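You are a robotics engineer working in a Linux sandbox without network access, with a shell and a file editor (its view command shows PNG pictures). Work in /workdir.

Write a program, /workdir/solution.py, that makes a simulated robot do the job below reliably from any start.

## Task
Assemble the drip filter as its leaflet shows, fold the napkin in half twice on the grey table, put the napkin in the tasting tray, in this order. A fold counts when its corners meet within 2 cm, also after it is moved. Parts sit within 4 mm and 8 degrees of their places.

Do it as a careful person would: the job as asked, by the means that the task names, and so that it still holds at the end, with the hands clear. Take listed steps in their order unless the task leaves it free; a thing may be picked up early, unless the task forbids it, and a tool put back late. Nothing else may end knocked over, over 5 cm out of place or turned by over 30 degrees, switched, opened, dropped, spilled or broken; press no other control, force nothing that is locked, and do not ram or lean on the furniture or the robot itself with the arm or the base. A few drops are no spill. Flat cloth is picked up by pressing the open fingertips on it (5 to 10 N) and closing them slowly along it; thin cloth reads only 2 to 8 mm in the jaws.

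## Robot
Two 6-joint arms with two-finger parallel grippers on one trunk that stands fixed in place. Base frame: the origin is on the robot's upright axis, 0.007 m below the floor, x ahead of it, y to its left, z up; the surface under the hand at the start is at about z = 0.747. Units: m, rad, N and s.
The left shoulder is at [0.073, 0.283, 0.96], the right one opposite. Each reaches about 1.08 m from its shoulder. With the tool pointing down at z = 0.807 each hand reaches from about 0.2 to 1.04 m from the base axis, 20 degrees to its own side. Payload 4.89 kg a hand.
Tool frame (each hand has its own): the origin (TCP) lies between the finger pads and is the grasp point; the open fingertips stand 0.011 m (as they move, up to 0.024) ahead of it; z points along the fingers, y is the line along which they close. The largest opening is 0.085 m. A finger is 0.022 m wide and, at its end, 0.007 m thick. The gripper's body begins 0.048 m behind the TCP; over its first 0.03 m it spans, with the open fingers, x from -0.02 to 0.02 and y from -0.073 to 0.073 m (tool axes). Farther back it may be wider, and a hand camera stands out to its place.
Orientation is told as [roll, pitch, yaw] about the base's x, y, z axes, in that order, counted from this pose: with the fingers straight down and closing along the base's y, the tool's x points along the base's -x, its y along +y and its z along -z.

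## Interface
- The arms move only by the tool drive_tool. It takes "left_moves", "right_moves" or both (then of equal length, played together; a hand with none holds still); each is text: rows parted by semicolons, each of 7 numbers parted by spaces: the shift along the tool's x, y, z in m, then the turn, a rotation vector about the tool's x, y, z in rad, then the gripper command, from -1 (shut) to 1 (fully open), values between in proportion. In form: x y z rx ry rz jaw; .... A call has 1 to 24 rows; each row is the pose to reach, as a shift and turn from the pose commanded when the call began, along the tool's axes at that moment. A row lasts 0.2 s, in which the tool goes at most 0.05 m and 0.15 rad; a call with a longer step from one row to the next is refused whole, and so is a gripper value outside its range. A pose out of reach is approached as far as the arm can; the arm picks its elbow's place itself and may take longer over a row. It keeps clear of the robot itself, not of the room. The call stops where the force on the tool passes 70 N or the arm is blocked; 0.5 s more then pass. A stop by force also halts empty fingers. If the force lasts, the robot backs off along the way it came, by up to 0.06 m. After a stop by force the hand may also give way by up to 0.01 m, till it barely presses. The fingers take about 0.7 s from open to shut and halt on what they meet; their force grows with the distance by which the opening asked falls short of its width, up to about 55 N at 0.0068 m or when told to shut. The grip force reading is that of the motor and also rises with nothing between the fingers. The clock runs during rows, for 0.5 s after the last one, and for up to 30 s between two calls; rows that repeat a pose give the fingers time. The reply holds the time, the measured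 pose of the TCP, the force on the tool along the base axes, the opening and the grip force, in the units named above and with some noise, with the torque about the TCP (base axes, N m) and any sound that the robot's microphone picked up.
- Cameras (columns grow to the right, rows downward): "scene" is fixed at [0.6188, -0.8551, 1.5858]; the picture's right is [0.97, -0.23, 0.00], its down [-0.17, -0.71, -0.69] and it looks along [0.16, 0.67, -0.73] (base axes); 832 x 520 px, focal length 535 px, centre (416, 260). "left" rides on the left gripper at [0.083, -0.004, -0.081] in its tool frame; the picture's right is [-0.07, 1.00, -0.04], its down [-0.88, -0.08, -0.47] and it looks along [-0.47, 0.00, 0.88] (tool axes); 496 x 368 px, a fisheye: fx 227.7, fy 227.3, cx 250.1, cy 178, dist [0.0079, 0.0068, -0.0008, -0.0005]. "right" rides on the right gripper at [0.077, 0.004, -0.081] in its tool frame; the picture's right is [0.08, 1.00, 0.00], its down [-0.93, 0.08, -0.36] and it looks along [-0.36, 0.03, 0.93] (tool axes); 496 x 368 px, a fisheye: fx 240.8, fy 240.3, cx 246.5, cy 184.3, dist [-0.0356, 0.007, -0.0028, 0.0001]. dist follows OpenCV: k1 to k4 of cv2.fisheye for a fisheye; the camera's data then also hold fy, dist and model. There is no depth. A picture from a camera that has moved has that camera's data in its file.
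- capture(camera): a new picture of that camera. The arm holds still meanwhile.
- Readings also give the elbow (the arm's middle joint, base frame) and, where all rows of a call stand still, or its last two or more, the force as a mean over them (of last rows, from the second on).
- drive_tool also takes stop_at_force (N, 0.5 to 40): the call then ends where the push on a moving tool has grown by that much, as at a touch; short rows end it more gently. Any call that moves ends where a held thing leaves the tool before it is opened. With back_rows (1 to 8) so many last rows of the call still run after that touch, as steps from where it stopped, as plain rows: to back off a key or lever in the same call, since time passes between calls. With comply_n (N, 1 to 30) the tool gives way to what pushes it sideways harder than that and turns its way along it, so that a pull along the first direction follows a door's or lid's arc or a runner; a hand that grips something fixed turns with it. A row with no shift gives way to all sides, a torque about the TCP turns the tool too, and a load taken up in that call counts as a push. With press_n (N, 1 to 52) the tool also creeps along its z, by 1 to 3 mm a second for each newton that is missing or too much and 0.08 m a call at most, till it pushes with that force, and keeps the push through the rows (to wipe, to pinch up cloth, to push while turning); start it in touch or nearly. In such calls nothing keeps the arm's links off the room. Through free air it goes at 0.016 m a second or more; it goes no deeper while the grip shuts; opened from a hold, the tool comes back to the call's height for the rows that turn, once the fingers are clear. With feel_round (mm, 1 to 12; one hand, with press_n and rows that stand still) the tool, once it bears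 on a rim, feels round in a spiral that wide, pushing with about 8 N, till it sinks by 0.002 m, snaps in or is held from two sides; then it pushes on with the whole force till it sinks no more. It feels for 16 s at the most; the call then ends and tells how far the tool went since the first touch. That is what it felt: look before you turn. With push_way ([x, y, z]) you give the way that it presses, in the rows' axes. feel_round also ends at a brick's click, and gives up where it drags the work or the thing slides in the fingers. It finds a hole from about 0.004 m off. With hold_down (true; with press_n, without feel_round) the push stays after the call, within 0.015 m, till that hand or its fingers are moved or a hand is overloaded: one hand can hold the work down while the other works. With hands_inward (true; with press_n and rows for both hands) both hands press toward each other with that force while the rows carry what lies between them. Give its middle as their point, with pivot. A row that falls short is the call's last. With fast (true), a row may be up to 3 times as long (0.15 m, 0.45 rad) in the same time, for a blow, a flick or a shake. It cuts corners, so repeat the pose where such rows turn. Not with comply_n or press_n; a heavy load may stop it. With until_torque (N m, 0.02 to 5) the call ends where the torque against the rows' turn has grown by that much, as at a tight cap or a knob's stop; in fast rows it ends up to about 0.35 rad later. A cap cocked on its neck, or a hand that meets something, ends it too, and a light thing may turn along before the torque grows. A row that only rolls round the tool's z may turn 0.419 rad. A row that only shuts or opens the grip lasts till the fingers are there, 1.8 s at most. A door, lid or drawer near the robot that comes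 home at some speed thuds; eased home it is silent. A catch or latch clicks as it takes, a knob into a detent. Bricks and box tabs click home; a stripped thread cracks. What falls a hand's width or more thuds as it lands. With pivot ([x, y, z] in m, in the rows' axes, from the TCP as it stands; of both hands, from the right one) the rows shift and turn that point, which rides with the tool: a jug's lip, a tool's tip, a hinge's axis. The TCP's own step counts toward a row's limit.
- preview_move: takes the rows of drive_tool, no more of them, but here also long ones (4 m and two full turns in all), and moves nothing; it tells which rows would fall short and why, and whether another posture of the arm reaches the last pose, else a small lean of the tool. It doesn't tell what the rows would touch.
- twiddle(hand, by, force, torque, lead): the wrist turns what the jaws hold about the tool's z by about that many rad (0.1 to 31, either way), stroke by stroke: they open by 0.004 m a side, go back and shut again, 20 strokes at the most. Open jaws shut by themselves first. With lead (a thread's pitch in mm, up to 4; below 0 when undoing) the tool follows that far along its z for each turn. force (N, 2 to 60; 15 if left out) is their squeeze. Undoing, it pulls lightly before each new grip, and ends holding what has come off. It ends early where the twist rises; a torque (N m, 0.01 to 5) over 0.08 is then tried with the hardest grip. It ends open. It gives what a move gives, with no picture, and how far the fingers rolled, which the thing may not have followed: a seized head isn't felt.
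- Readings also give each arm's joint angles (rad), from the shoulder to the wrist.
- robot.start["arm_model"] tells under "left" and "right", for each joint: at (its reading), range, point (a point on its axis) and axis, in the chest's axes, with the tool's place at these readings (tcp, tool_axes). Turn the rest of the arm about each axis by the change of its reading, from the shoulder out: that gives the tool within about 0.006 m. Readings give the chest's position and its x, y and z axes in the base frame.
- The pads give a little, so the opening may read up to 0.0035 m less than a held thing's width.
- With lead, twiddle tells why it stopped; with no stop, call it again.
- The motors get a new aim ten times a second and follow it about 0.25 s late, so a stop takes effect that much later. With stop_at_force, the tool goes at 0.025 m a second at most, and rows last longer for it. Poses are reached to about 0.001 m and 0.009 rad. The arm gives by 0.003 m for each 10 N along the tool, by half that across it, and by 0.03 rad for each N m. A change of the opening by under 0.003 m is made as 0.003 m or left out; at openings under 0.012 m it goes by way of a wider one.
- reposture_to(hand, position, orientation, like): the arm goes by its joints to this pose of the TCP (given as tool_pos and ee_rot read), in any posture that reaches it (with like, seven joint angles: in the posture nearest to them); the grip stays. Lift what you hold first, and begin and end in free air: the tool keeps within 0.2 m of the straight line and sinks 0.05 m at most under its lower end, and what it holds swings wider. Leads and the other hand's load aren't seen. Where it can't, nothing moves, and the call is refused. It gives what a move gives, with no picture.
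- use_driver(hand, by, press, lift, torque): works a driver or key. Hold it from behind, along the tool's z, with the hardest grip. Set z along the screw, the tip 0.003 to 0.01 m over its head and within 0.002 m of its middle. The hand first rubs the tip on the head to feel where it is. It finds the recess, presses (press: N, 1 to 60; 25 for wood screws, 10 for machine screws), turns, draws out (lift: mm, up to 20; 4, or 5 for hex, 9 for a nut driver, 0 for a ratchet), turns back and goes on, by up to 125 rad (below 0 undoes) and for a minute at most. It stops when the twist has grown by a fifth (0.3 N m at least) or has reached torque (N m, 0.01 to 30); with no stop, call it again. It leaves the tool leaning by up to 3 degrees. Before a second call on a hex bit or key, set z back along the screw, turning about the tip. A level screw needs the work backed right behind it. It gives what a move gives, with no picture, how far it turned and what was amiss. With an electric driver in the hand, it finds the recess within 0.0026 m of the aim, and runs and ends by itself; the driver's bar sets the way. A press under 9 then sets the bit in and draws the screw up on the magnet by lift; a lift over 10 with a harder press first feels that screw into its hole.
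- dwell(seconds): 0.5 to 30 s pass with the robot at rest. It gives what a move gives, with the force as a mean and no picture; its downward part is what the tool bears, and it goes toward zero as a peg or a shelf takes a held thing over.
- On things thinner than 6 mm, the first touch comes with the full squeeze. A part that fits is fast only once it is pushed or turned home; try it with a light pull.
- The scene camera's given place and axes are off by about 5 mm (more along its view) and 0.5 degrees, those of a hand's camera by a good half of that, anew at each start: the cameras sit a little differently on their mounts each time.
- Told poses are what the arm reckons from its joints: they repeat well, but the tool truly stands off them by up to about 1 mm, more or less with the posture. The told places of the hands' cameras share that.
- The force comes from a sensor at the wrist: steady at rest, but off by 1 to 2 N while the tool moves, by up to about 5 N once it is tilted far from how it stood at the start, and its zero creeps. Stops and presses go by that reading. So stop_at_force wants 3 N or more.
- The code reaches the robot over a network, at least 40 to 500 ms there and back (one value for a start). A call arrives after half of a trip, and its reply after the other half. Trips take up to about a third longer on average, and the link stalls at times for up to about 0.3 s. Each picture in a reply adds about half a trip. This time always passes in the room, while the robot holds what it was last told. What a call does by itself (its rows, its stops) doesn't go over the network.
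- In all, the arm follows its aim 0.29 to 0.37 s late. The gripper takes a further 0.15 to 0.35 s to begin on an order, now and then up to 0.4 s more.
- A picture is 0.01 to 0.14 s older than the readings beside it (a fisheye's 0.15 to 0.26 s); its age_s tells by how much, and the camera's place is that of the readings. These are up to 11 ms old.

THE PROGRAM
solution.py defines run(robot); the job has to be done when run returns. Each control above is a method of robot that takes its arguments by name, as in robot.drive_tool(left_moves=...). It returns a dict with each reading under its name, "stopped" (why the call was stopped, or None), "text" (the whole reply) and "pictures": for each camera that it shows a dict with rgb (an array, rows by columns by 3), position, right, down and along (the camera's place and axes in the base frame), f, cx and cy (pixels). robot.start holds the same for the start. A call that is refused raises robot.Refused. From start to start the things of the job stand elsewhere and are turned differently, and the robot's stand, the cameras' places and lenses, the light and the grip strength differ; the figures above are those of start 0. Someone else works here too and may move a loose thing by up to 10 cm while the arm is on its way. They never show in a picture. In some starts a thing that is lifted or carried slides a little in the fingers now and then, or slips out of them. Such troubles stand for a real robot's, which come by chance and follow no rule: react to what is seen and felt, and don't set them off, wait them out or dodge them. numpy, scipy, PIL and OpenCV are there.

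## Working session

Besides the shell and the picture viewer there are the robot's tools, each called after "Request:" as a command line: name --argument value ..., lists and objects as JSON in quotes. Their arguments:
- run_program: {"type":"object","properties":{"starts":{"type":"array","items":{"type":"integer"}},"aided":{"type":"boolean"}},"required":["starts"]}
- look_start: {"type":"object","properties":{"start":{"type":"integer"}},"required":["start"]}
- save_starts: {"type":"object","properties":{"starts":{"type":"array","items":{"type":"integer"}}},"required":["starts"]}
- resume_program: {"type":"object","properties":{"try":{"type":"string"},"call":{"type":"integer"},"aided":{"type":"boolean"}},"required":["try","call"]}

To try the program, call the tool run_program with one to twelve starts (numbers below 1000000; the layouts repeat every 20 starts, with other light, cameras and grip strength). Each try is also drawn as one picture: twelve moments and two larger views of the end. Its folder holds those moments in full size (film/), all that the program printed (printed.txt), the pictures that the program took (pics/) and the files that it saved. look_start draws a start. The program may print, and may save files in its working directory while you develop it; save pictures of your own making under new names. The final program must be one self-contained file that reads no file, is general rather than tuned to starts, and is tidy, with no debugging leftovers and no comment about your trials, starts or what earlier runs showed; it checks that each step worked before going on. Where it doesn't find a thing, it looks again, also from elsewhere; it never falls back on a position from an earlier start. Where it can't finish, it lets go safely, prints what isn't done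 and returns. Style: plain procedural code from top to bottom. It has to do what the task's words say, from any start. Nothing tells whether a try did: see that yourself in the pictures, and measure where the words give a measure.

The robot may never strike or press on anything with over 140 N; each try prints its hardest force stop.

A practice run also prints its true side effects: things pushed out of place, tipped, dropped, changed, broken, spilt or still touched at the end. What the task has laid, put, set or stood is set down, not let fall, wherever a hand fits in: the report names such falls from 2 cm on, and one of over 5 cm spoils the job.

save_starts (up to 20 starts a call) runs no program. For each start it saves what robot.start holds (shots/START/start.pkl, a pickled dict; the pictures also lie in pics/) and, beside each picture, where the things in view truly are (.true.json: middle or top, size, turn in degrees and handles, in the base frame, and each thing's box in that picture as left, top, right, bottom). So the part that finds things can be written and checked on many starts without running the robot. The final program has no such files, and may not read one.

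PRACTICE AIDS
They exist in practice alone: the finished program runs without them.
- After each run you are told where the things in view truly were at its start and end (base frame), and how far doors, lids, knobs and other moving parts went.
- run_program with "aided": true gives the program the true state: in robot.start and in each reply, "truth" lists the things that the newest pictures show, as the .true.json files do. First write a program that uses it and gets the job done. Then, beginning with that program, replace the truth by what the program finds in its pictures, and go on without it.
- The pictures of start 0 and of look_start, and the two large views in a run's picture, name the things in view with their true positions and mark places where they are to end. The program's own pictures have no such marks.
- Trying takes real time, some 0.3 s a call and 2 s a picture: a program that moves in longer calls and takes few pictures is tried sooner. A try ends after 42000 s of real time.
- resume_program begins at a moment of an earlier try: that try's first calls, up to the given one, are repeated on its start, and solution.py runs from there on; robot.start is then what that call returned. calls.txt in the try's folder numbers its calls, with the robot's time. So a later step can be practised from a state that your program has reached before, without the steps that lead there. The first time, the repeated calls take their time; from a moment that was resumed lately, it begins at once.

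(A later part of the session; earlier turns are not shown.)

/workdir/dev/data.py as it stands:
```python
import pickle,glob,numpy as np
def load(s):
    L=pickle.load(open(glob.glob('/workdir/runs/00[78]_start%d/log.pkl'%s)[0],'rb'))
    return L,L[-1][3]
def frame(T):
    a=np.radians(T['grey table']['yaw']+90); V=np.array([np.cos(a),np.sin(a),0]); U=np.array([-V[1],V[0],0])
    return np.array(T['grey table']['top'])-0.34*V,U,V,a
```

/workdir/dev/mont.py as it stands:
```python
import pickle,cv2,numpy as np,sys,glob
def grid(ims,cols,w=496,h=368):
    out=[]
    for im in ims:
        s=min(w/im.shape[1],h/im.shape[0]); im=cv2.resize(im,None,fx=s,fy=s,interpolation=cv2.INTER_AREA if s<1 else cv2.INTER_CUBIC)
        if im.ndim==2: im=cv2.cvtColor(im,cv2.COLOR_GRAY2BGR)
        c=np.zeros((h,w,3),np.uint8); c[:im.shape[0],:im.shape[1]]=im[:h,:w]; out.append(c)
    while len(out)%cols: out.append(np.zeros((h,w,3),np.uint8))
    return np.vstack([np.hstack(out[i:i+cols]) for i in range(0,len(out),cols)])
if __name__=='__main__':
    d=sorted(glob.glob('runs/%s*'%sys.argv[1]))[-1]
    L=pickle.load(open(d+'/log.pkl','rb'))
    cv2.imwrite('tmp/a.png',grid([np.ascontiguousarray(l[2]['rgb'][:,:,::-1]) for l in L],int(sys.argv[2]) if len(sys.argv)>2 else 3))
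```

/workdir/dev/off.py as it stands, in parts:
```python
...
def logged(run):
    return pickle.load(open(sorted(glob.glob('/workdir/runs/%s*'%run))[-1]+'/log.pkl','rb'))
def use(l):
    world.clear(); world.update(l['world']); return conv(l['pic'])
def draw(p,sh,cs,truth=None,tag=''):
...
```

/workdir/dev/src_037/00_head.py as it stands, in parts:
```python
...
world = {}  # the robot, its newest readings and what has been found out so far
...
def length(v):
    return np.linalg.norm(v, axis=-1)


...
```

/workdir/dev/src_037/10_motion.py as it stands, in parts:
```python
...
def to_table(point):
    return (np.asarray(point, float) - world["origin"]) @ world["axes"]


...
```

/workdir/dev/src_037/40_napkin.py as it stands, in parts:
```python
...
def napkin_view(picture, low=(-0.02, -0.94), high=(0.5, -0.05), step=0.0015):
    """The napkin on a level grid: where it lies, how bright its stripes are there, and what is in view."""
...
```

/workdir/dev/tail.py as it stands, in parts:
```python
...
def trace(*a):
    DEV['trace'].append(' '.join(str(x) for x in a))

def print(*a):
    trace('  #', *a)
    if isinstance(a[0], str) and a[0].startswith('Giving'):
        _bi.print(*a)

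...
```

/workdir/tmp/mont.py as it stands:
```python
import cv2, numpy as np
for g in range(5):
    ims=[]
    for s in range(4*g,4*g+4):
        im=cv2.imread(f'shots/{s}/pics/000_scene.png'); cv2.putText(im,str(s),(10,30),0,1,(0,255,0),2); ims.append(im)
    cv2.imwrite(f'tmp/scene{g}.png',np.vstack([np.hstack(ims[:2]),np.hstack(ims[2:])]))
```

```bash
cd /workdir && cat > tmp/u1.py <<'E'
exec(open('/workdir/dev/off.py').read())
ims=[]
for r in ('037_start45','037_start48','037_start41','037_start43','036_start40','036_start54'):
    L=logged(r)
    ids=[i for i,l in enumerate(L) if 'put_in_tray' in l['where'] and 'slide_out' not in l['where'] and 'look_for' not in l['where'] and 'genexpr' not in l['where']]
    i=ids[0]; l=L[i]; p=use(l)
    sh=napkin_view(p,(0.05,-0.94),(0.38,-0.62),0.001)
    c=to_table(l['truth']['napkin']['own_corners'])
    print(r,i,np.round(c*1000).tolist(),l['truth']['napkin']['size'],world['tray'])
    ims.append(draw(p,sh,[],l['truth'],r))
cv2.imwrite('tmp/a.png',montage(ims,3,420,420))
E
python3 tmp/u1.py
```

```text
Traceback (most recent call last):
  File "/workdir/tmp/u1.py", line 9, in <module>
    print(r,i,np.round(c*1000).tolist(),l['truth']['napkin']['size'],world['tray'])
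                                        ~~~~~~~~~~~~~~~~~~~~^^^^^^^^
KeyError: 'size'
```

View /workdir/tmp/a.png

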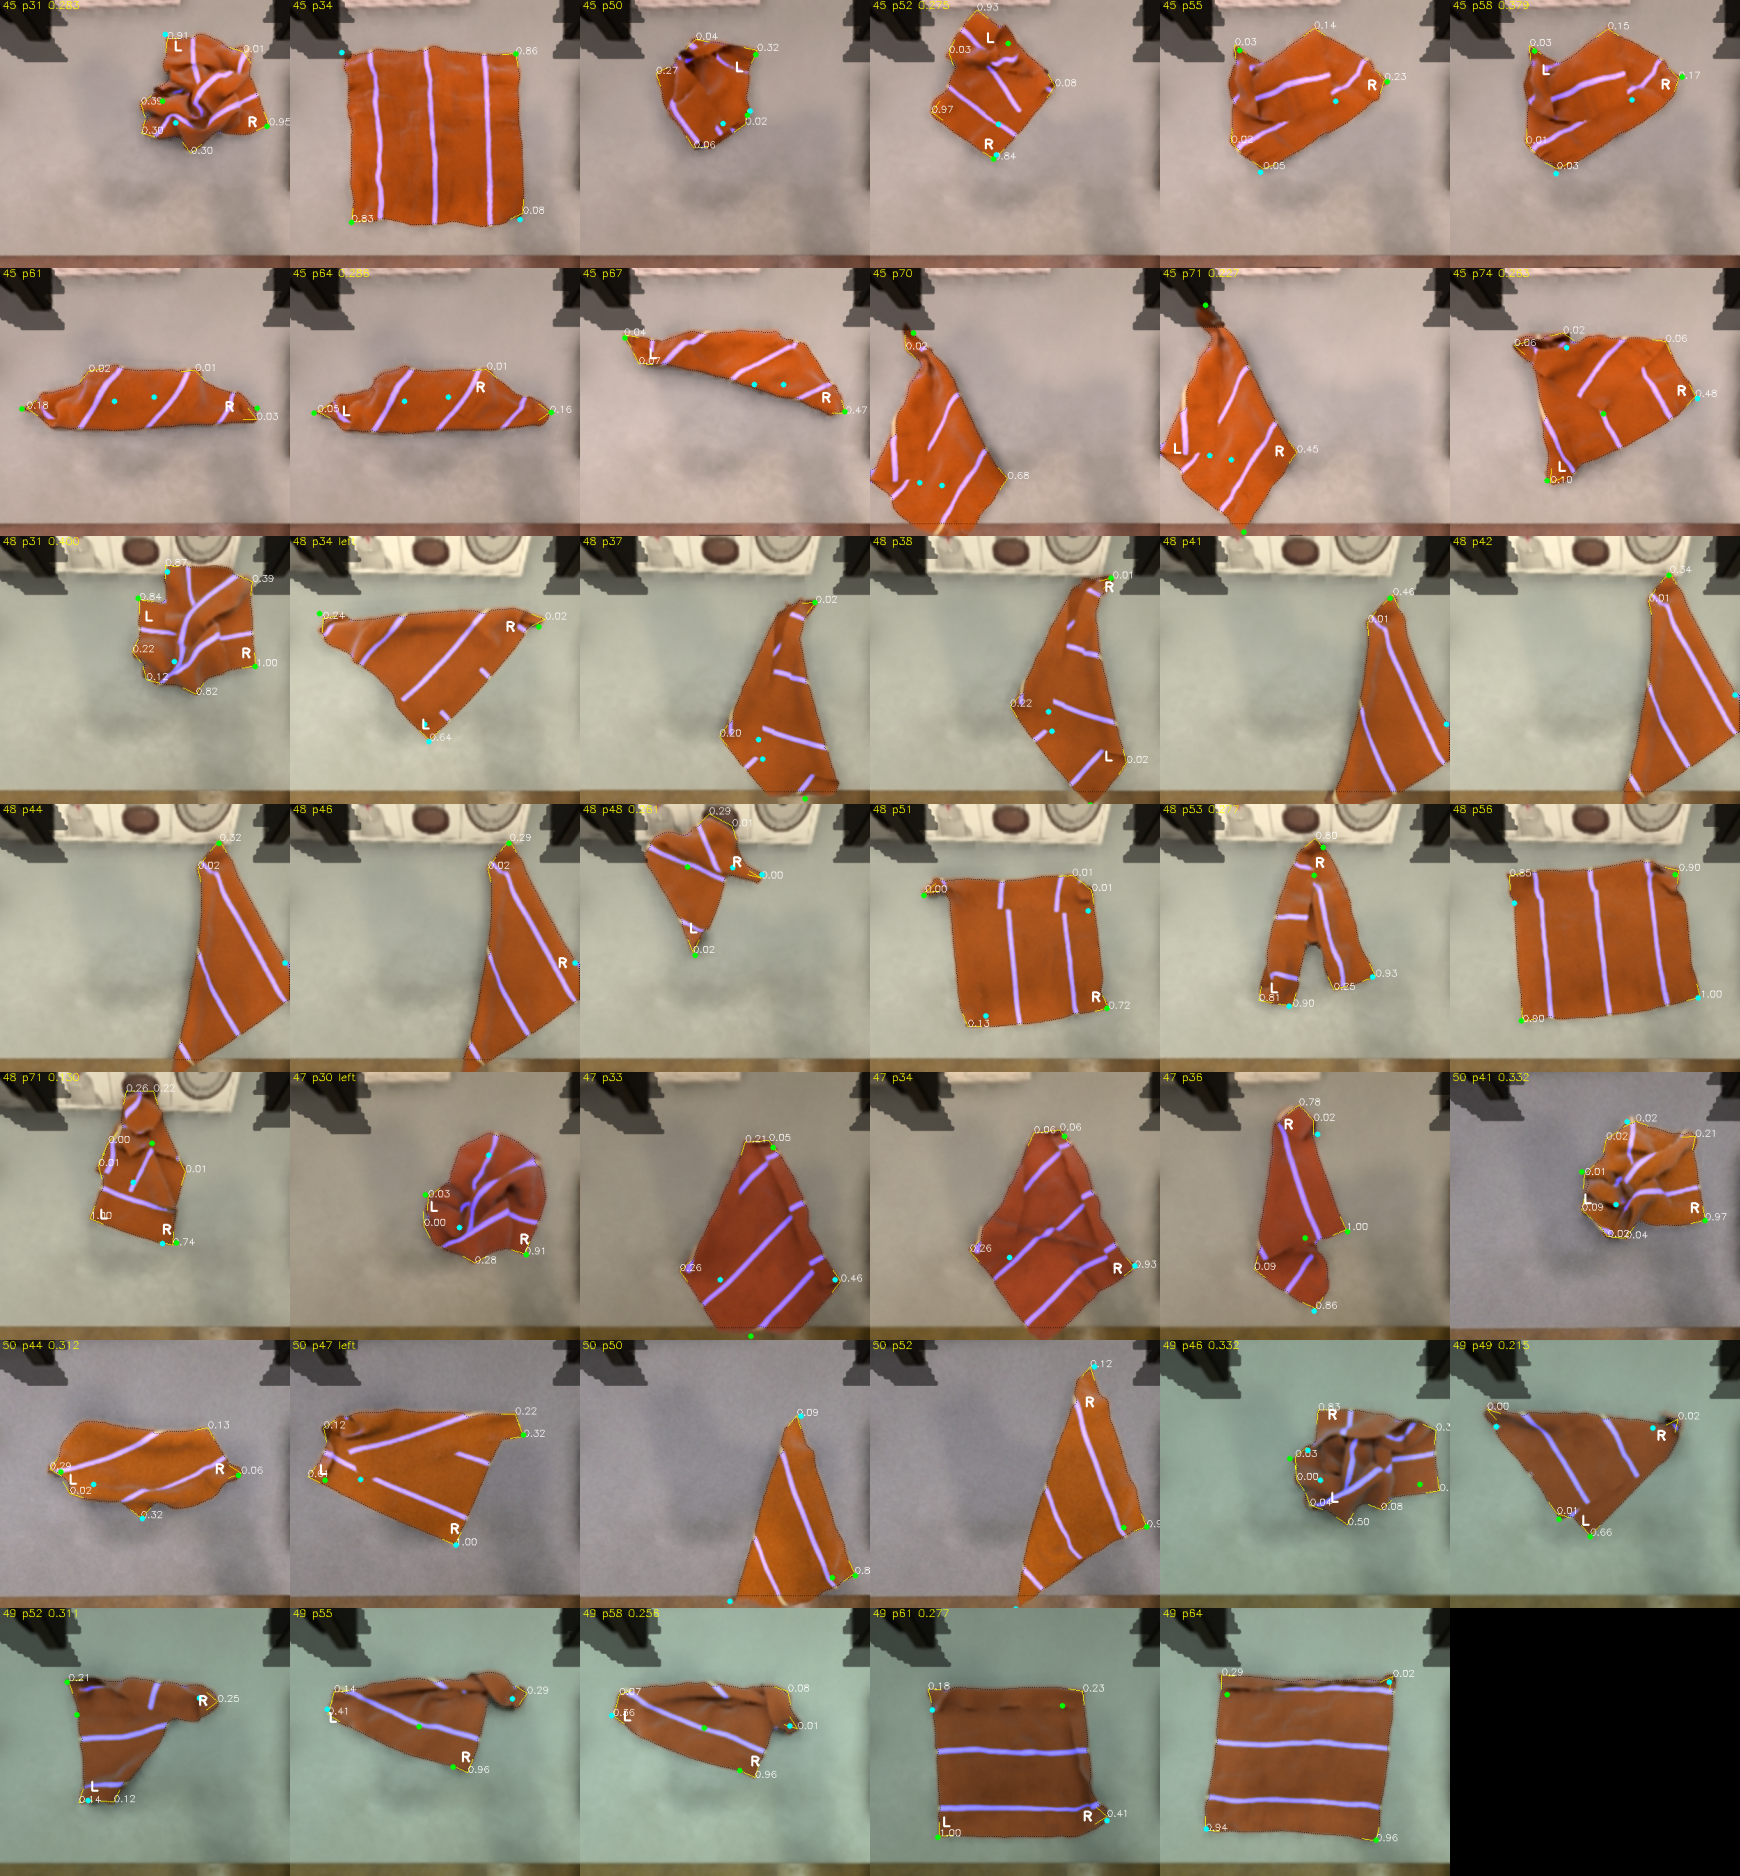

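```bash
cd /workdir && sed -i "s/l\['truth'\]\['napkin'\]\['size'\],//" tmp/u1.py && python3 tmp/u1.py && python3 - <<'E'
import pickle,glob
m=pickle.load(open(glob.glob('/workdir/runs/037_start41*')[0]+'/marks.pkl','rb'))
print(m['end'][2]['napkin']); print(m['end'][2]['tasting tray'])
E
```

```text
037_start45 46 [[142.0, -861.0, 6.0], [159.0, -866.0, 15.0], [143.0, -884.0, 10.0], [150.0, -884.0, 10.0]] (array([ 0.22996089, -0.80197841]), np.float64(-0.03997884165205168), 0.23653081059455872)
037_start48 68 [[117.0, -893.0, 7.0], [119.0, -895.0, 11.0], [118.0, -898.0, 10.0], [114.0, -891.0, 9.0]] (array([ 0.19716635, -0.81196505]), np.float64(0.04193347705649353), 0.22360746562480927)
037_start41 54 [[188.0, -896.0, 15.0], [188.0, -898.0, 19.0], [181.0, -900.0, 5.0], [184.0, -896.0, 7.0]] (array([ 0.25258538, -0.80863613]), np.float64(0.13343071226531555), 0.21457892656326294)
037_start43 47 [[74.0, -875.0, 18.0], [75.0, -881.0, 19.0], [70.0, -876.0, 14.0], [83.0, -877.0, 8.0]] (array([ 0.16118896, -0.80779868]), np.float64(-0.11065687329582818), 0.2255011945962906)
036_start40 65 [[126.0, -889.0, 8.0], [129.0, -891.0, 9.0], [107.0, -877.0, 6.0], [109.0, -889.0, 9.0]] (array([ 0.199     , -0.80550003]), np.float64(0.0), 0.24199998378753662)
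036_start54 61 [[82.0, -879.0, 5.0], [84.0, -885.0, 6.0], [103.0, -890.0, 5.0], [99.0, -890.0, 7.0]] (array([ 0.17848574, -0.80972302]), np.float64(-0.00826432149473355), 0.2161661982536316)
{'name': 'napkin', 'centre': [0.748, -0.669, 0.746], 'corners': [[0.835, -0.584, 0.748], [0.669, -0.581, 0.744], [0.663, -0.746, 0.743], [0.829, -0.751, 0.745]], 'top_z': 0.758, 'own_corners': [[0.671, -0.743, 0.753], [0.67, -0.745, 0.757], [0.663, -0.746, 0.743], [0.667, -0.743, 0.745]], 'lies_open': 0.26, 'call': 347}
{'name': 'tasting tray', 'top': [0.75, -0.667, 0.743], 'size': [0.203, 0.203], 'yaw': -92.0, 'call': 347}
```

View /workdir/tmp/a.png

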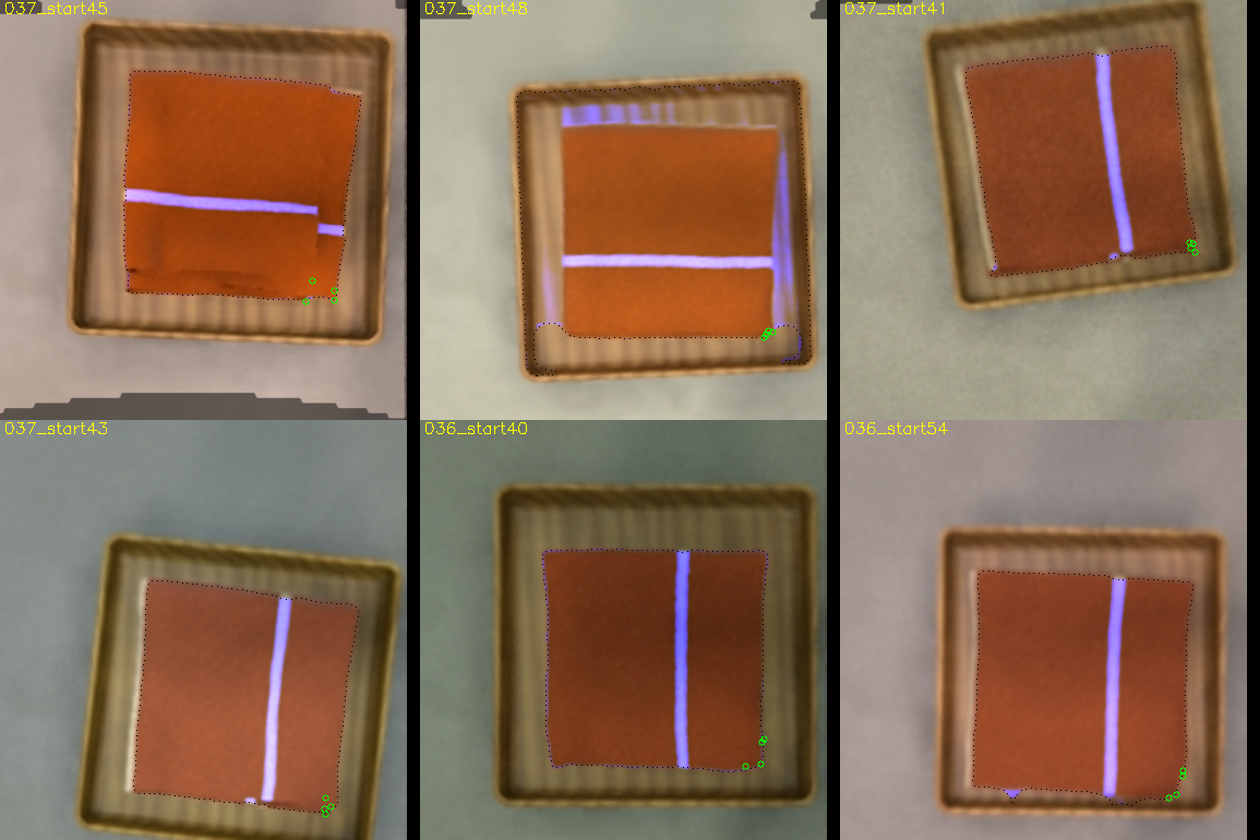

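```bash
cd /workdir && cat > dev/fc.py <<'E'
# python3 dev/fc.py NNN : true corner mismatch at each napkin view after a fold
exec(open('/workdir/dev/off.py').read())
import re
for d in sorted(glob.glob('/workdir/runs/%s*'%sys.argv[1])):
    m=pickle.load(open(d+'/marks.pkl','rb')); keys=list(m); out=[]
    L=logged(d.split('/')[-1])
    for k,k2 in zip(keys,keys[1:]):
        if k[0] in 'fp' and m[k2][0]-m[k][0]>20:
            l=[l for l in L if m[k][0]<l['call']<=m[k2][0]][-1]; use(l)
            c=to_table(l['truth']['napkin']['own_corners'])*1000
            if l['truth']['napkin']['lies_open']>.4:
                prs=min(([(0,1),(2,3)],[(0,3),(1,2)]),key=lambda p:sum(length(c[a]-c[b]) for a,b in p))
                prs=sorted([(a,b) if c[a,2]>=c[b,2] else (b,a) for a,b in prs],key=lambda p:-c[p[0],1])
                out.append('%s '%k[0].upper()+' '.join('%d-%d %s'%(a,b,np.round(c[a]-c[b]).astype(int).tolist()) for a,b in prs))
            else: out.append(k[0].upper()+' '+str(np.round(c-[*c[c[:,2].argmin(),:2],0]).astype(int).tolist()))
    print(d.split('start')[-1],' | '.join(out).replace(', ',','))
E
python3 dev/fc.py 037; python3 dev/fc.py 036; sed -n '/MARK fold_over0/,/MARK put_in/p' runs/037_start45/trace.txt | cut -c1-250 | sed 's/ F\[[^]]*\]//g; s/<wrapped//; s/<serve_napkin//; s/  */ /g; s/0\././g; s/, /,/g'
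```

```text
41 F 1-0 [-3,4,4] 2-3 [-2,-3,4] | F [[8,2,11],[6,2,15],[0,0,0],[7,3,3]] | P [[7,4,15],[7,2,19],[0,0,5],[3,4,7]]
43 F 1-0 [-2,2,3] 3-2 [12,13,6] | F [[-10,0,15],[-9,-4,15],[-14,-4,10],[0,0,2]] | P [[-9,1,18],[-7,-4,19],[-13,0,14],[0,0,8]]
45 F 1-2 [17,-9,9] 0-3 [-8,7,13] | F [[0,0,1],[10,0,9],[2,-20,2],[13,-18,3]] | P [[0,0,6],[16,-5,15],[1,-23,10],[8,-23,10]]
46 F 2-3 [-140,134,0] 1-0 [-274,-62,1] | F 0-1 [-4,-10,0] 2-3 [-6,1,0] | F [[7,-2,4],[1,1,2],[0,0,1],[-3,2,1]] | P [[0,-10,9],[-5,-4,7],[-7,-3,6],[0,0,5]]
47 
48 F 1-2 [2,-4,0] 0-3 [-2,1,4] | F [[0,0,2],[4,4,7],[4,-1,6],[1,4,4]] | P [[0,0,7],[2,-2,11],[1,-5,10],[-3,2,9]]
49 F 0-1 [-4,3,1] 2-3 [-15,6,7] | F [[4,-7,10],[9,-3,9],[4,0,6],[0,0,1]] | P [[5,-9,13],[11,-6,12],[3,-1,11],[0,0,5]]
50 
40 F 1-2 [-310,21,0] 0-3 [-258,27,4] | F 1-2 [-294,11,0] 0-3 [-282,31,5] | F 2-3 [20,10,0] 0-1 [-2,0,0] | F [[19,-14,3],[22,-14,4],[0,0,1],[5,-14,4]] | P [[19,-12,8],[22,-14,9],[0,0,6],[2,-12,9]]
42 F 0-1 [13,-2,2] 2-3 [2,-8,8] | F [[0,13,7],[-3,0,8],[0,0,0],[10,4,7]] | P [[-1,12,8],[-2,0,9],[0,0,5],[6,1,6]]
44 F 0-1 [-7,0,2] 3-2 [-9,4,3] | F 2-1 [-151,20,5] 0-3 [161,-5,11] | F 2-1 [0,11,4] 3-0 [5,6,2] | F [[-6,8,4],[-2,6,8],[-11,10,10],[0,0,1]] | P [[-10,6,9],[-4,3,14],[-11,4,16],[0,0,6]]
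54 F 0-1 [65,-23,7] 2-3 [-93,15,6] | F 0-1 [9,4,0] 2-3 [-12,10,0] | F [[0,0,0],[2,-7,1],[19,-13,0],[16,-11,1]] | P [[0,0,5],[3,-6,6],[22,-11,5],[17,-11,7]]
MARK fold_over0 185 [[67,-572,18],[62,-264,1],[372,-246,3],[370,-565,5]]
186 437s fly<slide_out_by_corners<fold_over R [ .1014 -.5447 .0866] g.0851 C[[67,-572,18],[62,-264,1],[372,-246,3],[370,-565,5]] 
187 pic 35 right look<look<slide_out_by_corners
188 442s fly<slide_out_by_corners<fold_over L [ .1037 -.3031 .0874] g.0836 C[[67,-572,18],[62,-264,1],[372,-246,3],[370,-565,5]] 
189 pic 36 left look<look<slide_out_by_corners
 # edge .312 straight .999 own 1.00 .77 [ .0652 -.2657] [ .0639 -.5776]
190 445s fly<slide<slide_out_by_corners L [ .1055 -.302 .0516] g.0196 C[[67,-572,18],[62,-264,1],[372,-246,3],[370,-565,5]] 
191 448s feel_down<slide<slide_out_by_corners L [ .1054 -.302 .0256] g.0196 C[[67,-572,18],[63,-263,3],[372,-246,3],[370,-565,5]] stopped in row 11 (left hand): the force on the tool changed by as much as was asked;
192 451s fly<slide<slide_out_by_corners R [ .104 -.5418 .0511] g.0205 C[[67,-572,18],[63,-263,3],[372,-246,3],[370,-565,5]] 
193 454s feel_down<slide<slide_out_by_corners R [ .1044 -.5416 .0254] g.0205 C[[72,-574,18],[63,-263,3],[372,-246,3],[370,-565,5]] stopped in row 10 (right hand): the force on the tool changed by as much as was asked;
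194 458s slide<slide_out_by_corners<fold_over L [ .0214 -.2398 .0256] g.0196 R [ .0204 -.4803 .0253] g.0205 C[[-14,-512,19],[-21,-201,5],[296,-188,3],[289,-507,5]] 
195 459s slide<slide_out_by_corners<fold_over L [ .0212 -.2395 .0738] g.0196 R [ .0207 -.4806 .0736] g.0205 C[[-20,-510,9],[-19,-201,1],[296,-188,3],[289,-507,5]] 
196 465s fly<grip_edge<fold_over R [-.028 -.4956 .0863] g.0607 C[[-20,-510,9],[-19,-201,1],[296,-188,3],[289,-507,5]] 
197 470s fly<grip_edge<fold_over L [-.0277 -.2234 .0864] g.0607 C[[-20,-510,9],[-19,-201,1],[296,-188,3],[289,-507,5]] 
198 472s grip_edge<fold_over L [-.0272 -.2247 .0085] g.0607 R [-.0271 -.4954 .0089] g.0607 C[[-20,-510,9],[-19,-201,1],[296,-188,3],[289,-507,5]] 
199 475s grip_edge<fold_over L [-.0062 -.2238 .034 ] g.0499 R [-.0061 -.4965 .034 ] g.0493 C[[-14,-508,27],[-16,-201,12],[296,-188,3],[289,-507,5]] 
200 478s grip_edge<fold_over L [-.0223 -.224 .0167] g.0011 R [-.0227 -.496 .0166] g.0015 C[[-25,-510,19],[-17,-202,13],[296,-188,3],[289,-507,5]] 
 # shut [.0015,.0011]
201 481s grip_edge<fold_over L [ .0493 -.2269 .2152] g.0011 R [ .0494 -.494 .2145] g.0015 C[[47,-509,218],[53,-205,209],[242,-191,3],[232,-509,6]] 
202 484s carry_edge<lay_flat<trailing_edge L [ .0404 -.2763 .354 ] g.0011 R [ .0401 -.5427 .3548] g.0015 C[[40,-557,359],[41,-254,347],[18,-242,24],[20,-557,34]] 
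203 487s carry_edge<drape<lay_flat L [ .0388 -.2763 .0742] g.0011 R [ .0408 -.544 .0746] g.0015 C[[40,-558,79],[39,-254,67],[21,-245,-241],[12,-558,-229]] 
204 490s carry_edge<drape<lay_flat L [ .3294 -.2756 .0596] g.0011 R [ .3237 -.546 .0593] g.0015 C[[323,-560,63],[329,-253,53],[26,-241,1],[40,-562,1]] 
205 493s carry_edge<trailing_edge<fold_over L [ .1596 -.2762 .134 ] g.0011 R [ .1594 -.5432 .1334] g.0015 C[[159,-557,138],[160,-254,127],[26,-241,1],[39,-562,1]] 
206 pic 37 left look<look<<genexpr>
207 pic 38 right look<look<<genexpr>
 # edge .322 straight .997 own 1.00 1.00 [ .0268 -.2417] [ .0371 -.5634]
208 499s lay_edge_on<fold_over L [ .0304 -.2683 .0278] g.0011 R [ .0391 -.5347 .0286] g.0015 C[[36,-549,32],[34,-245,24],[16,-239,1],[44,-561,1]] 
209 502s lay_edge_on<fold_over L [ .0045 -.2688 .0412] g.0249 R [ .0134 -.5362 .0416] g.0253 C[[35,-555,14],[33,-248,10],[16,-239,1],[43,-562,1]] 
210 503s drop_cloth<fold_over L [ .0046 -.2688 .0413] g.0249 R [ .0135 -.5362 .0415] g.0253 C[[35,-555,14],[33,-248,10],[16,-239,1],[43,-562,1]] 
211 505s drop_cloth<fold_over L [ .0046 -.2688 .0413] g.0299 R [ .0135 -.5362 .0415] g.0304 C[[35,-555,14],[33,-248,10],[16,-239,1],[43,-562,1]] 
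212 507s drop_cloth<fold_over L [ .0049 -.2687 .1312] g.0299 R [ .0135 -.5361 .1314] g.0304 C[[35,-555,14],[33,-248,10],[16,-239,1],[43,-562,1]] 
213 512s fly<park<view_from L [-.0383 .0298 .3102] g.0827 C[[35,-555,14],[33,-248,10],[16,-239,1],[43,-562,1]] 
214 516s fly<view_from<see_napkin R [ .1012 -.4842 .1318] g.0664 C[[35,-555,14],[33,-248,10],[16,-239,1],[43,-562,1]] 
215 519s fly<view_from<see_napkin R [ .1454 -.4553 .36 ] g.0851 C[[35,-555,14],[33,-248,10],[16,-239,1],[43,-562,1]] 
216 pic 39 right look<look<view_from
 # sides [.3174 .1596 .3271 .16 ] of .156 .313 area 1.06
 # sides [.16 .3174 .1596 .3271] of .156 .313 area 1.06
MARK fold_over1 216 [[35,-555,14],[33,-248,10],[16,-239,1],[43,-562,1]]
217 523s fly<slide<slide_edge R [ .1051 -.3957 .0374] g.0851 C[[35,-555,14],[33,-248,10],[16,-239,1],[43,-562,1]] 
218 526s feel_down<slide<slide_edge R [ .1048 -.3974 .0125] g.0851 C[[35,-555,14],[33,-248,10],[16,-239,1],[44,-562,1]] stopped in row 10 (right hand): the force on the tool changed by as much as was asked; the comma
219 532s slide<slide_edge<slide_out R [ .1757 -.359 .0123] g.0851 C[[336,-423,15],[27,-434,9],[19,-452,1],[342,-415,1]] 
220 533s slide<slide_edge<slide_out R [ .1755 -.3598 .0607] g.0851 C[[337,-423,14],[27,-434,9],[19,-451,1],[342,-415,1]] 
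221 538s fly<view_from<slide_out R [ .0701 -.3596 .1407] g.0851 C[[337,-423,14],[27,-434,9],[19,-451,1],[342,-415,1]] 
222 pic 40 right look<look<view_from
 # edge .163 straight 1.000 own 1.00 1.00 [ .0139 -.2847] [ .0202 -.4475]
223 540s fly<slide<slide_edge R [ .0778 -.364 .0373] g.0851 C[[337,-423,14],[27,-434,9],[19,-451,1],[342,-415,1]] 
224 544s feel_down<slide<slide_edge R [ .077 -.3641 .0127] g.0851 C[[336,-424,14],[27,-433,9],[19,-451,1],[342,-415,1]] stopped in row 10 (right hand): the force on the tool changed by as much as was asked; the comma
225 546s slide<slide_edge<slide_out R [ .0377 -.3603 .0125] g.0851 C[[300,-429,14],[-16,-427,7],[-23,-444,-6],[306,-419,1]] 
226 548s slide<slide_edge<slide_out R [ .0368 -.36 .0603] g.0851 C[[299,-429,14],[-15,-428,8],[-23,-444,-6],[305,-420,1]] 
227 553s fly<grip_edge<fold_over R [-.0315 -.4211 .0861] g.0616 C[[299,-429,14],[-15,-428,8],[-23,-444,-6],[305,-420,1]] 
228 556s fly<grip_edge<fold_over L [-.037 -.0948 .125 ] g.0757 C[[299,-429,14],[-15,-428,8],[-23,-444,-6],[305,-420,1]] 
229 560s fly<grip_edge<fold_over L [-.0341 -.2988 .0865] g.0596 C[[299,-429,14],[-15,-428,8],[-23,-444,-6],[305,-420,1]] 
230 562s grip_edge<fold_over L [-.0349 -.2988 .0049] g.0596 R [-.0317 -.4216 .0053] g.0616 C[[299,-429,14],[-15,-428,8],[-23,-444,-6],[305,-420,1]] 
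231 564s grip_edge<fold_over L [-.0087 -.2972 .0344] g.0499 R [-.0058 -.4212 .0339] g.0504 C[[299,-429,14],[-13,-426,17],[-22,-445,14],[305,-420,1]] 
232 567s grip_edge<fold_over L [-.0245 -.2931 .0184] g.0020 R [-.022 -.4214 .0185] g.0015 C[[296,-428,14],[-15,-426,15],[-22,-445,18],[303,-419,1]] 
 # shut [.0015,.002]
233 570s grip_edge<fold_over L [ .0519 -.2946 .2141] g.0020 R [ .05 -.4192 .2128] g.0015 C[[229,-440,14],[53,-423,206],[50,-442,213],[236,-431,1]] 
234 573s carry_edge<lay_flat<trailing_edge L [ .0401 -.3436 .3554] g.0020 R [ .0391 -.4709 .3539] g.0015 C[[12,-461,26],[39,-476,346],[38,-494,354],[-1,-468,26]] 
235 576s carry_edge<drape<lay_flat L [ .0403 -.3433 .0768] g.0020 R [ .0409 -.4706 .0744] g.0015 C[[-11,-460,-235],[41,-475,66],[41,-493,75],[-21,-465,-235]] 
236 579s carry_edge<drape<lay_flat L [ .3251 -.3441 .0612] g.0020 R [ .3187 -.4706 .0599] g.0015 C[[30,-468,1],[320,-474,52],[319,-493,58],[43,-488,6]] 
237 582s carry_edge<trailing_edge<fold_over L [ .1602 -.3427 .1355] g.0020 R [ .1601 -.47 .1338] g.0015 C[[30,-468,1],[160,-474,126],[159,-493,134],[43,-488,6]] 
238 pic 41 left look<look<<genexpr>
239 pic 42 right look<look<<genexpr>
 # edge .161 straight .998 own .90 .91 [ .0253 -.3261] [ .0299 -.487 ]
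240 588s lay_edge_on<fold_over L [ .0305 -.3404 .029 ] g.0020 R [ .0358 -.4661 .0294] g.0015 C[[30,-470,1],[42,-470,25],[36,-488,29],[43,-489,7]] 
241 591s lay_edge_on<fold_over L [-.0002 -.3425 .0424] g.0249 R [ .0065 -.4672 .0425] g.0255 C[[28,-473,1],[38,-473,9],[30,-492,2],[41,-490,3]] 
242 592s drop_cloth<fold_over L [-.0002 -.3424 .0424] g.0249 R [ .0064 -.4672 .0424] g.0255 C[[28,-473,1],[38,-473,9],[30,-492,2],[41,-490,3]] 
243 594s drop_cloth<fold_over L [-.0002 -.3424 .0423] g.0299 R [ .0064 -.4672 .0424] g.0299 C[[28,-473,1],[38,-473,9],[30,-492,2],[41,-490,3]] 
244 596s drop_cloth<fold_over L [-.0003 -.3425 .1325] g.0299 R [ .0062 -.4668 .1324] g.0299 C[[28,-473,1],[38,-473,9],[30,-492,2],[41,-490,3]] 
245 599s fly<park<view_from L [-.0231 -.1114 .1331] g.0645 C[[28,-473,1],[38,-473,9],[30,-492,2],[41,-490,3]] 
246 603s fly<park<view_from L [-.0375 .0294 .3114] g.0832 C[[28,-473,1],[38,-473,9],[30,-492,2],[41,-490,3]] 
247 606s fly<view_from<see_napkin R [ .0955 -.4597 .1323] g.0660 C[[28,-473,1],[38,-473,9],[30,-492,2],[41,-490,3]] 
248 609s fly<view_from<see_napkin R [ .1463 -.4573 .3612] g.0847 C[[28,-473,1],[38,-473,9],[30,-492,2],[41,-490,3]] 
249 pic 43 right look<look<view_from
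 # sides [.1671 .1599 .1748 .1658] of .156 .156 area 1.15
MARK put_in_tray0 249 [[28,-473,1],[38,-473,9],[30,-492,2],[41,-490,3]]
```

```bash
cd /workdir && cat > dev/ft.sh <<'E'
# bash dev/ft.sh NNN_startK markA markB [grep] : compact trace between marks
sed -n "/MARK $2 /,/MARK $3 /p" /workdir/runs/$1/trace.txt | grep -v " pic \|fly<\|drop_cloth" | grep "${4:-.}" | sed 's/ F\[[^]]*\]//g; s/<[a-z_<]*//; s/  */ /g; s/0\.\([0-9][0-9][0-9]\)[0-9] /.\1 /g; s/0\././g; s/, /,/g; s/stopped in.*force on the tool changed.*/touch/; s/^\([0-9]*\) [0-9]*s/\1/' | cut -c1-220
E
for r in 41 43 46 48 49; do grep -h "MARK fold\|MARK put" runs/037_start$r/trace.txt | cut -c1-22 | tr '\n' ' '; echo; done; bash dev/ft.sh 037_start43 fold_over0 fold_over1; bash dev/ft.sh 037_start49 fold_over0 fold_over1
```

```text
MARK fold_over0 257 [[ MARK fold_over1 290 [[ MARK put_in_tray0 323  
MARK fold_over0 199 [[ MARK fold_over1 231 [[ MARK put_in_tray0 264  
MARK fold_over0 177 [[ MARK fold_over1 186 [[ MARK fold_over2 195 [[ MARK fold_over3 204 [[ MARK fold_over4 296 [[ MARK fold_over5 327 [[ MARK put_in_tray0 360  
MARK fold_over0 376 [[ MARK fold_over1 409 [[ MARK put_in_tray0 442  
MARK fold_over0 423 [[ MARK fold_over1 456 [[ MARK put_in_tray0 489  
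MARK fold_over0 199 [[339,-251,25],[184,-178,1],[58,-481,5],[313,-541,22]]
 # edge .326 straight .997 own 1.00 1.00 [ .183 -.1804] [ .062 -.4827]
205 feel_down L [ .207 -.228 .025 ] g.020 C[[339,-251,25],[182,-178,1],[58,-481,5],[314,-541,22]] touch
207 feel_down R [ .113 -.463 .0253] g.020 C[[339,-251,25],[182,-178,1],[58,-481,6],[314,-541,22]] touch
208 slide L [ .020 -.232 .0248] g.020 R [ .021 -.486 .0256] g.020 C[[164,-207,25],[-22,-196,-3],[-24,-521,7],[232,-494,21]] 
209 slide L [ .021 -.233 .0737] g.020 R [ .021 -.487 .0735] g.020 C[[163,-207,25],[-18,-196,-5],[-24,-521,5],[232,-494,21]] 
212 grip_edge L [-.028 -.217 .009 ] g.060 R [-.027 -.502 .0094] g.060 C[[163,-207,25],[-18,-196,-5],[-24,-521,5],[232,-494,21]] 
213 grip_edge L [-.005 -.217 .0341] g.049 R [-.005 -.502 .0344] g.049 C[[163,-207,25],[-17,-198,13],[-22,-519,13],[232,-494,21]] 
214 grip_edge L [-.022 -.217 .0162] g.001 R [-.022 -.502 .0177] g.001 C[[163,-207,25],[-17,-198,14],[-23,-518,18],[230,-494,21]] 
 # shut [.0016,.0016]
215 grip_edge L [ .050 -.219 .2144] g.001 R [ .050 -.500 .2119] g.001 C[[114,-207,44],[54,-200,211],[50,-514,213],[177,-493,22]] 
216 carry_edge L [ .040 -.269 .3547] g.001 R [ .040 -.549 .3555] g.001 C[[43,-259,28],[40,-251,350],[40,-564,357],[41,-549,35]] 
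217 carry_edge L [ .039 -.270 .074 ] g.001 R [ .040 -.550 .0738] g.001 C[[50,-261,-229],[40,-252,69],[40,-565,75],[39,-547,-224]] 
218 carry_edge L [ .331 -.266 .0611] g.001 R [ .336 -.549 .0597] g.001 C[[51,-244,15],[334,-248,54],[337,-564,61],[46,-547,8]] 
219 carry_edge L [ .159 -.269 .1331] g.001 R [ .160 -.550 .1344] g.001 C[[52,-245,15],[161,-250,129],[161,-565,136],[44,-545,10]] 
 # edge .313 straight .996 own .90 .82 [ .044 -.244 ] [ .035 -.5568]
222 lay_edge_on L [ .046 -.260 .0292] g.001 R [ .038 -.540 .0286] g.001 C[[52,-244,15],[52,-242,27],[37,-556,30],[43,-546,8]] 
223 lay_edge_on L [ .021 -.259 .0429] g.024 R [ .012 -.540 .042 ] g.024 C[[52,-241,12],[50,-239,15],[30,-559,2],[42,-546,8]] 
 # sides [.319 .157 .332 .1502] of .161 .322 area .99
 # sides [.150 .319 .157 .3324] of .161 .322 area .99
MARK fold_over1 231 [[52,-241,12],[50,-239,15],[30,-559,2],[42,-546,8]]
MARK fold_over0 423 [[64,-235,1],[310,-273,19],[333,-570,31],[44,-546,1]]
 # edge .315 straight .996 own 1.00 1.00 [ .063 -.2306] [ .043 -.5452]
430 feel_down L [ .100 -.269 .0249] g.020 C[[61,-236,1],[310,-273,19],[333,-570,31],[44,-546,1]] touch
432 feel_down R [ .085 -.511 .0254] g.020 C[[62,-235,1],[310,-273,19],[333,-570,31],[43,-548,1]] touch
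433 slide L [ .020 -.238 .025 ] g.020 R [ .021 -.482 .0253] g.020 C[[-19,-207,-4],[235,-231,19],[272,-526,32],[-16,-521,-6]] 
434 slide L [ .021 -.238 .0735] g.020 R [ .021 -.482 .0738] g.020 C[[-17,-206,-4],[235,-231,19],[272,-526,32],[-16,-521,-8]] 
437 grip_edge L [-.028 -.222 .009 ] g.060 R [-.027 -.497 .0094] g.060 C[[-17,-206,-4],[235,-231,19],[272,-526,32],[-16,-521,-8]] 
438 grip_edge L [-.005 -.222 .0342] g.050 R [-.005 -.497 .0341] g.050 C[[-16,-205,11],[235,-231,19],[273,-526,31],[-16,-521,11]] 
439 grip_edge L [-.022 -.222 .0185] g.001 R [-.022 -.497 .0164] g.001 C[[-16,-205,15],[233,-231,19],[272,-526,32],[-16,-520,12]] 
 # shut [.0014,.0014]
440 grip_edge L [ .050 -.225 .2125] g.001 R [ .048 -.495 .2155] g.001 C[[53,-208,208],[180,-230,19],[222,-524,31],[52,-518,209]] 
441 carry_edge L [ .039 -.274 .3539] g.001 R [ .039 -.544 .354 ] g.001 C[[40,-259,349],[58,-278,32],[41,-577,22],[39,-567,347]] 
442 carry_edge L [ .039 -.275 .0742] g.001 R [ .039 -.543 .0739] g.001 C[[40,-259,69],[40,-273,-227],[42,-571,-240],[38,-567,67]] 
443 carry_edge L [ .299 -.271 .0976] g.001 R [ .309 -.544 .0952] g.001 C[[302,-257,91],[39,-256,1],[22,-559,11],[309,-567,88]] 
444 carry_edge L [ .160 -.275 .134 ] g.001 R [ .160 -.544 .1341] g.001 C[[160,-258,129],[39,-256,1],[19,-559,9],[160,-567,127]] 
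 # edge .316 straight .998 own 1.00 .98 [ .037 -.2517] [ .018 -.567 ]
447 lay_edge_on L [ .038 -.274 .0285] g.001 R [ .023 -.545 .0295] g.001 C[[44,-259,26],[42,-257,1],[12,-560,12],[27,-568,25]] 
448 lay_edge_on L [ .013 -.273 .0411] g.024 R [-.002 -.542 .0423] g.025 C[[38,-254,2],[42,-257,1],[10,-561,11],[25,-567,4]] 
 # sides [.309 .160 .328 .1541] of .157 .314 area 1.03
 # sides [.154 .309 .160 .3287] of .157 .314 area 1.03
MARK fold_over1 456 [[38,-254,2],[42,-257,1],[10,-561,11],[25,-567,4]]
```

```bash
cd /workdir && grep -n -A22 "def smooth_out" dev/old_fold.py dev/old_fold2.py dev/cl.py | head -80; cat > tmp/u2.py <<'E'
exec(open('/workdir/dev/off.py').read())
ims=[]
for r in ('037_start43','037_start45','037_start49','037_start41'):
    L=logged(r)
    ids=[i for i,l in enumerate(L) if 'trailing' in l['where']]
    for i in (ids[0]-3,ids[0],ids[1]):
        ims.append(np.ascontiguousarray(L[i]['pic']['rgb'][:,:,::-1]))
cv2.imwrite('tmp/a.png',montage(ims,3))
E
python3 tmp/u2.py
```

```text
dev/old_fold.py:133:def smooth_out(hand, outward, gap):
dev/old_fold.py-134-    """Let a pinch go on the table: the inner finger pins the cloth while the outer one strokes the ridge flat."""
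dev/old_fold.py-135-    place, axes = tool_pose(hand)
dev/old_fold.py-136-    feel_down(hand, place - UP * fingertips(hand)[2])
dev/old_fold.py-137-    place, axes = tool_pose(hand)
dev/old_fold.py-138-    rows = [(place + at(outward * g / 2, 0) + axes[:, 2] * (tips_ahead(0) - tips_ahead(g)), axes, g) for g in np.linspace(0.004, gap, 9)]
dev/old_fold.py-139-    send_rows({hand: rows}, press_n=2, push_way=list(-axes[2]))
dev/old_fold.py-140-    move(hand, tool_pose(hand)[0] + 0.03 * UP, step=0.01)
dev/old_fold.py-141-
dev/old_fold.py-142-
dev/old_fold.py-143-def lift_edge(plan, neatly):
dev/old_fold.py-144-    """Lift the held corners over the table's front and draw them taut. Tells the hands' axes and their distance."""
dev/old_fold.py-145-    tips = np.array([fingertips(hand) for hand in HANDS if hand in plan])
dev/old_fold.py-146-    middle, width = tips.mean(0), length(tips[0] - tips[-1])
dev/old_fold.py-147-    turn = wrap(bearing(tips[-1] - tips[0]) + np.pi / 2) if width else 0.0
dev/old_fold.py-148-    hold = {hand: turned(axes, -turn) for hand, (_, axes) in plan.items()}
dev/old_fold.py-149-    for hand in () if neatly else hold:
dev/old_fold.py-150-        inward = -np.pi / 2 if hand == "left" else np.pi / 2
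dev/old_fold.py-151-        twist = np.clip(wrap(bearing(hold[hand][:, 1]) - np.pi / 2 - inward), -1.2, 1.2)
dev/old_fold.py-152-        hold[hand] = turned(attitude(0, 0.3 * (0 < width < 0.22)), inward) @ turned(np.eye(3), -twist)
dev/old_fold.py-153-    goal = np.array([0.03, LANE, 0.33])
dev/old_fold.py-154-    carry_edge(hold, [(at(middle, 0.06), width, turn)] + [
dev/old_fold.py-155-        (at(middle, 0.2) * (1 - share) + share * goal, width, turn * (1 - share)) for share in np.linspace(0, 1, 4)], step=0.035)
--
dev/old_fold2.py:3:def smooth_out(hand, outward):
dev/old_fold2.py-4-    """Let a pinch go on the table: the inner finger pins the cloth while the outer one strokes the ridge flat."""
dev/old_fold2.py-5-    feel_down(hand, tool_pose(hand)[0] - UP * (fingertips(hand)[2] - 0.002))
dev/old_fold2.py-6-    place, axes = tool_pose(hand)
dev/old_fold2.py-7-    rows = [(place + at(outward * gap / 2, 0) + axes[:, 2] * (tips_ahead(0) - tips_ahead(gap)), axes, gap)
dev/old_fold2.py-8-            for gap in np.linspace(0.004, PINCH + 0.008, 9)]
dev/old_fold2.py-9-    send_rows({hand: rows}, press_n=2, push_way=list(-axes[2]))
dev/old_fold2.py-10-    move(hand, tool_pose(hand)[0] + 0.03 * UP, step=0.01)
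dev/old_fold2.py-11-
dev/old_fold2.py-12-
dev/old_fold2.py-13-def trailing_corner(hand):
dev/old_fold2.py-14-    """The corner on this hand's side at the near end of the draped cloth."""
dev/old_fold2.py-15-    sheet = napkin_view(look(hand), (-0.02, LANE - 0.3), (0.2, LANE + 0.3), 0.001)
dev/old_fold2.py-16-    return square_corner(sheet, SIDE[hand] * 0.75 * np.pi, 0.07)
dev/old_fold2.py-17-
dev/old_fold2.py-18-
dev/old_fold2.py-19-def fold_back(hold, width):
dev/old_fold2.py-20-    """Lay the pinched corners onto those at the draped cloth's near end. Tells whether these were fit for it."""
dev/old_fold2.py-21-    if not carry_edge(hold, [((0.22, LANE, 0.12),)], step=0.025):
dev/old_fold2.py-22-        return False
dev/old_fold2.py-23-    ends = [trailing_corner(hand) for hand in HANDS]
dev/old_fold2.py-24-    line = ends[1]["tip"] - ends[0]["tip"]
dev/old_fold2.py-25-    print("ends", [(e["tip"], round(e["own"], 2)) for e in ends], width)
```

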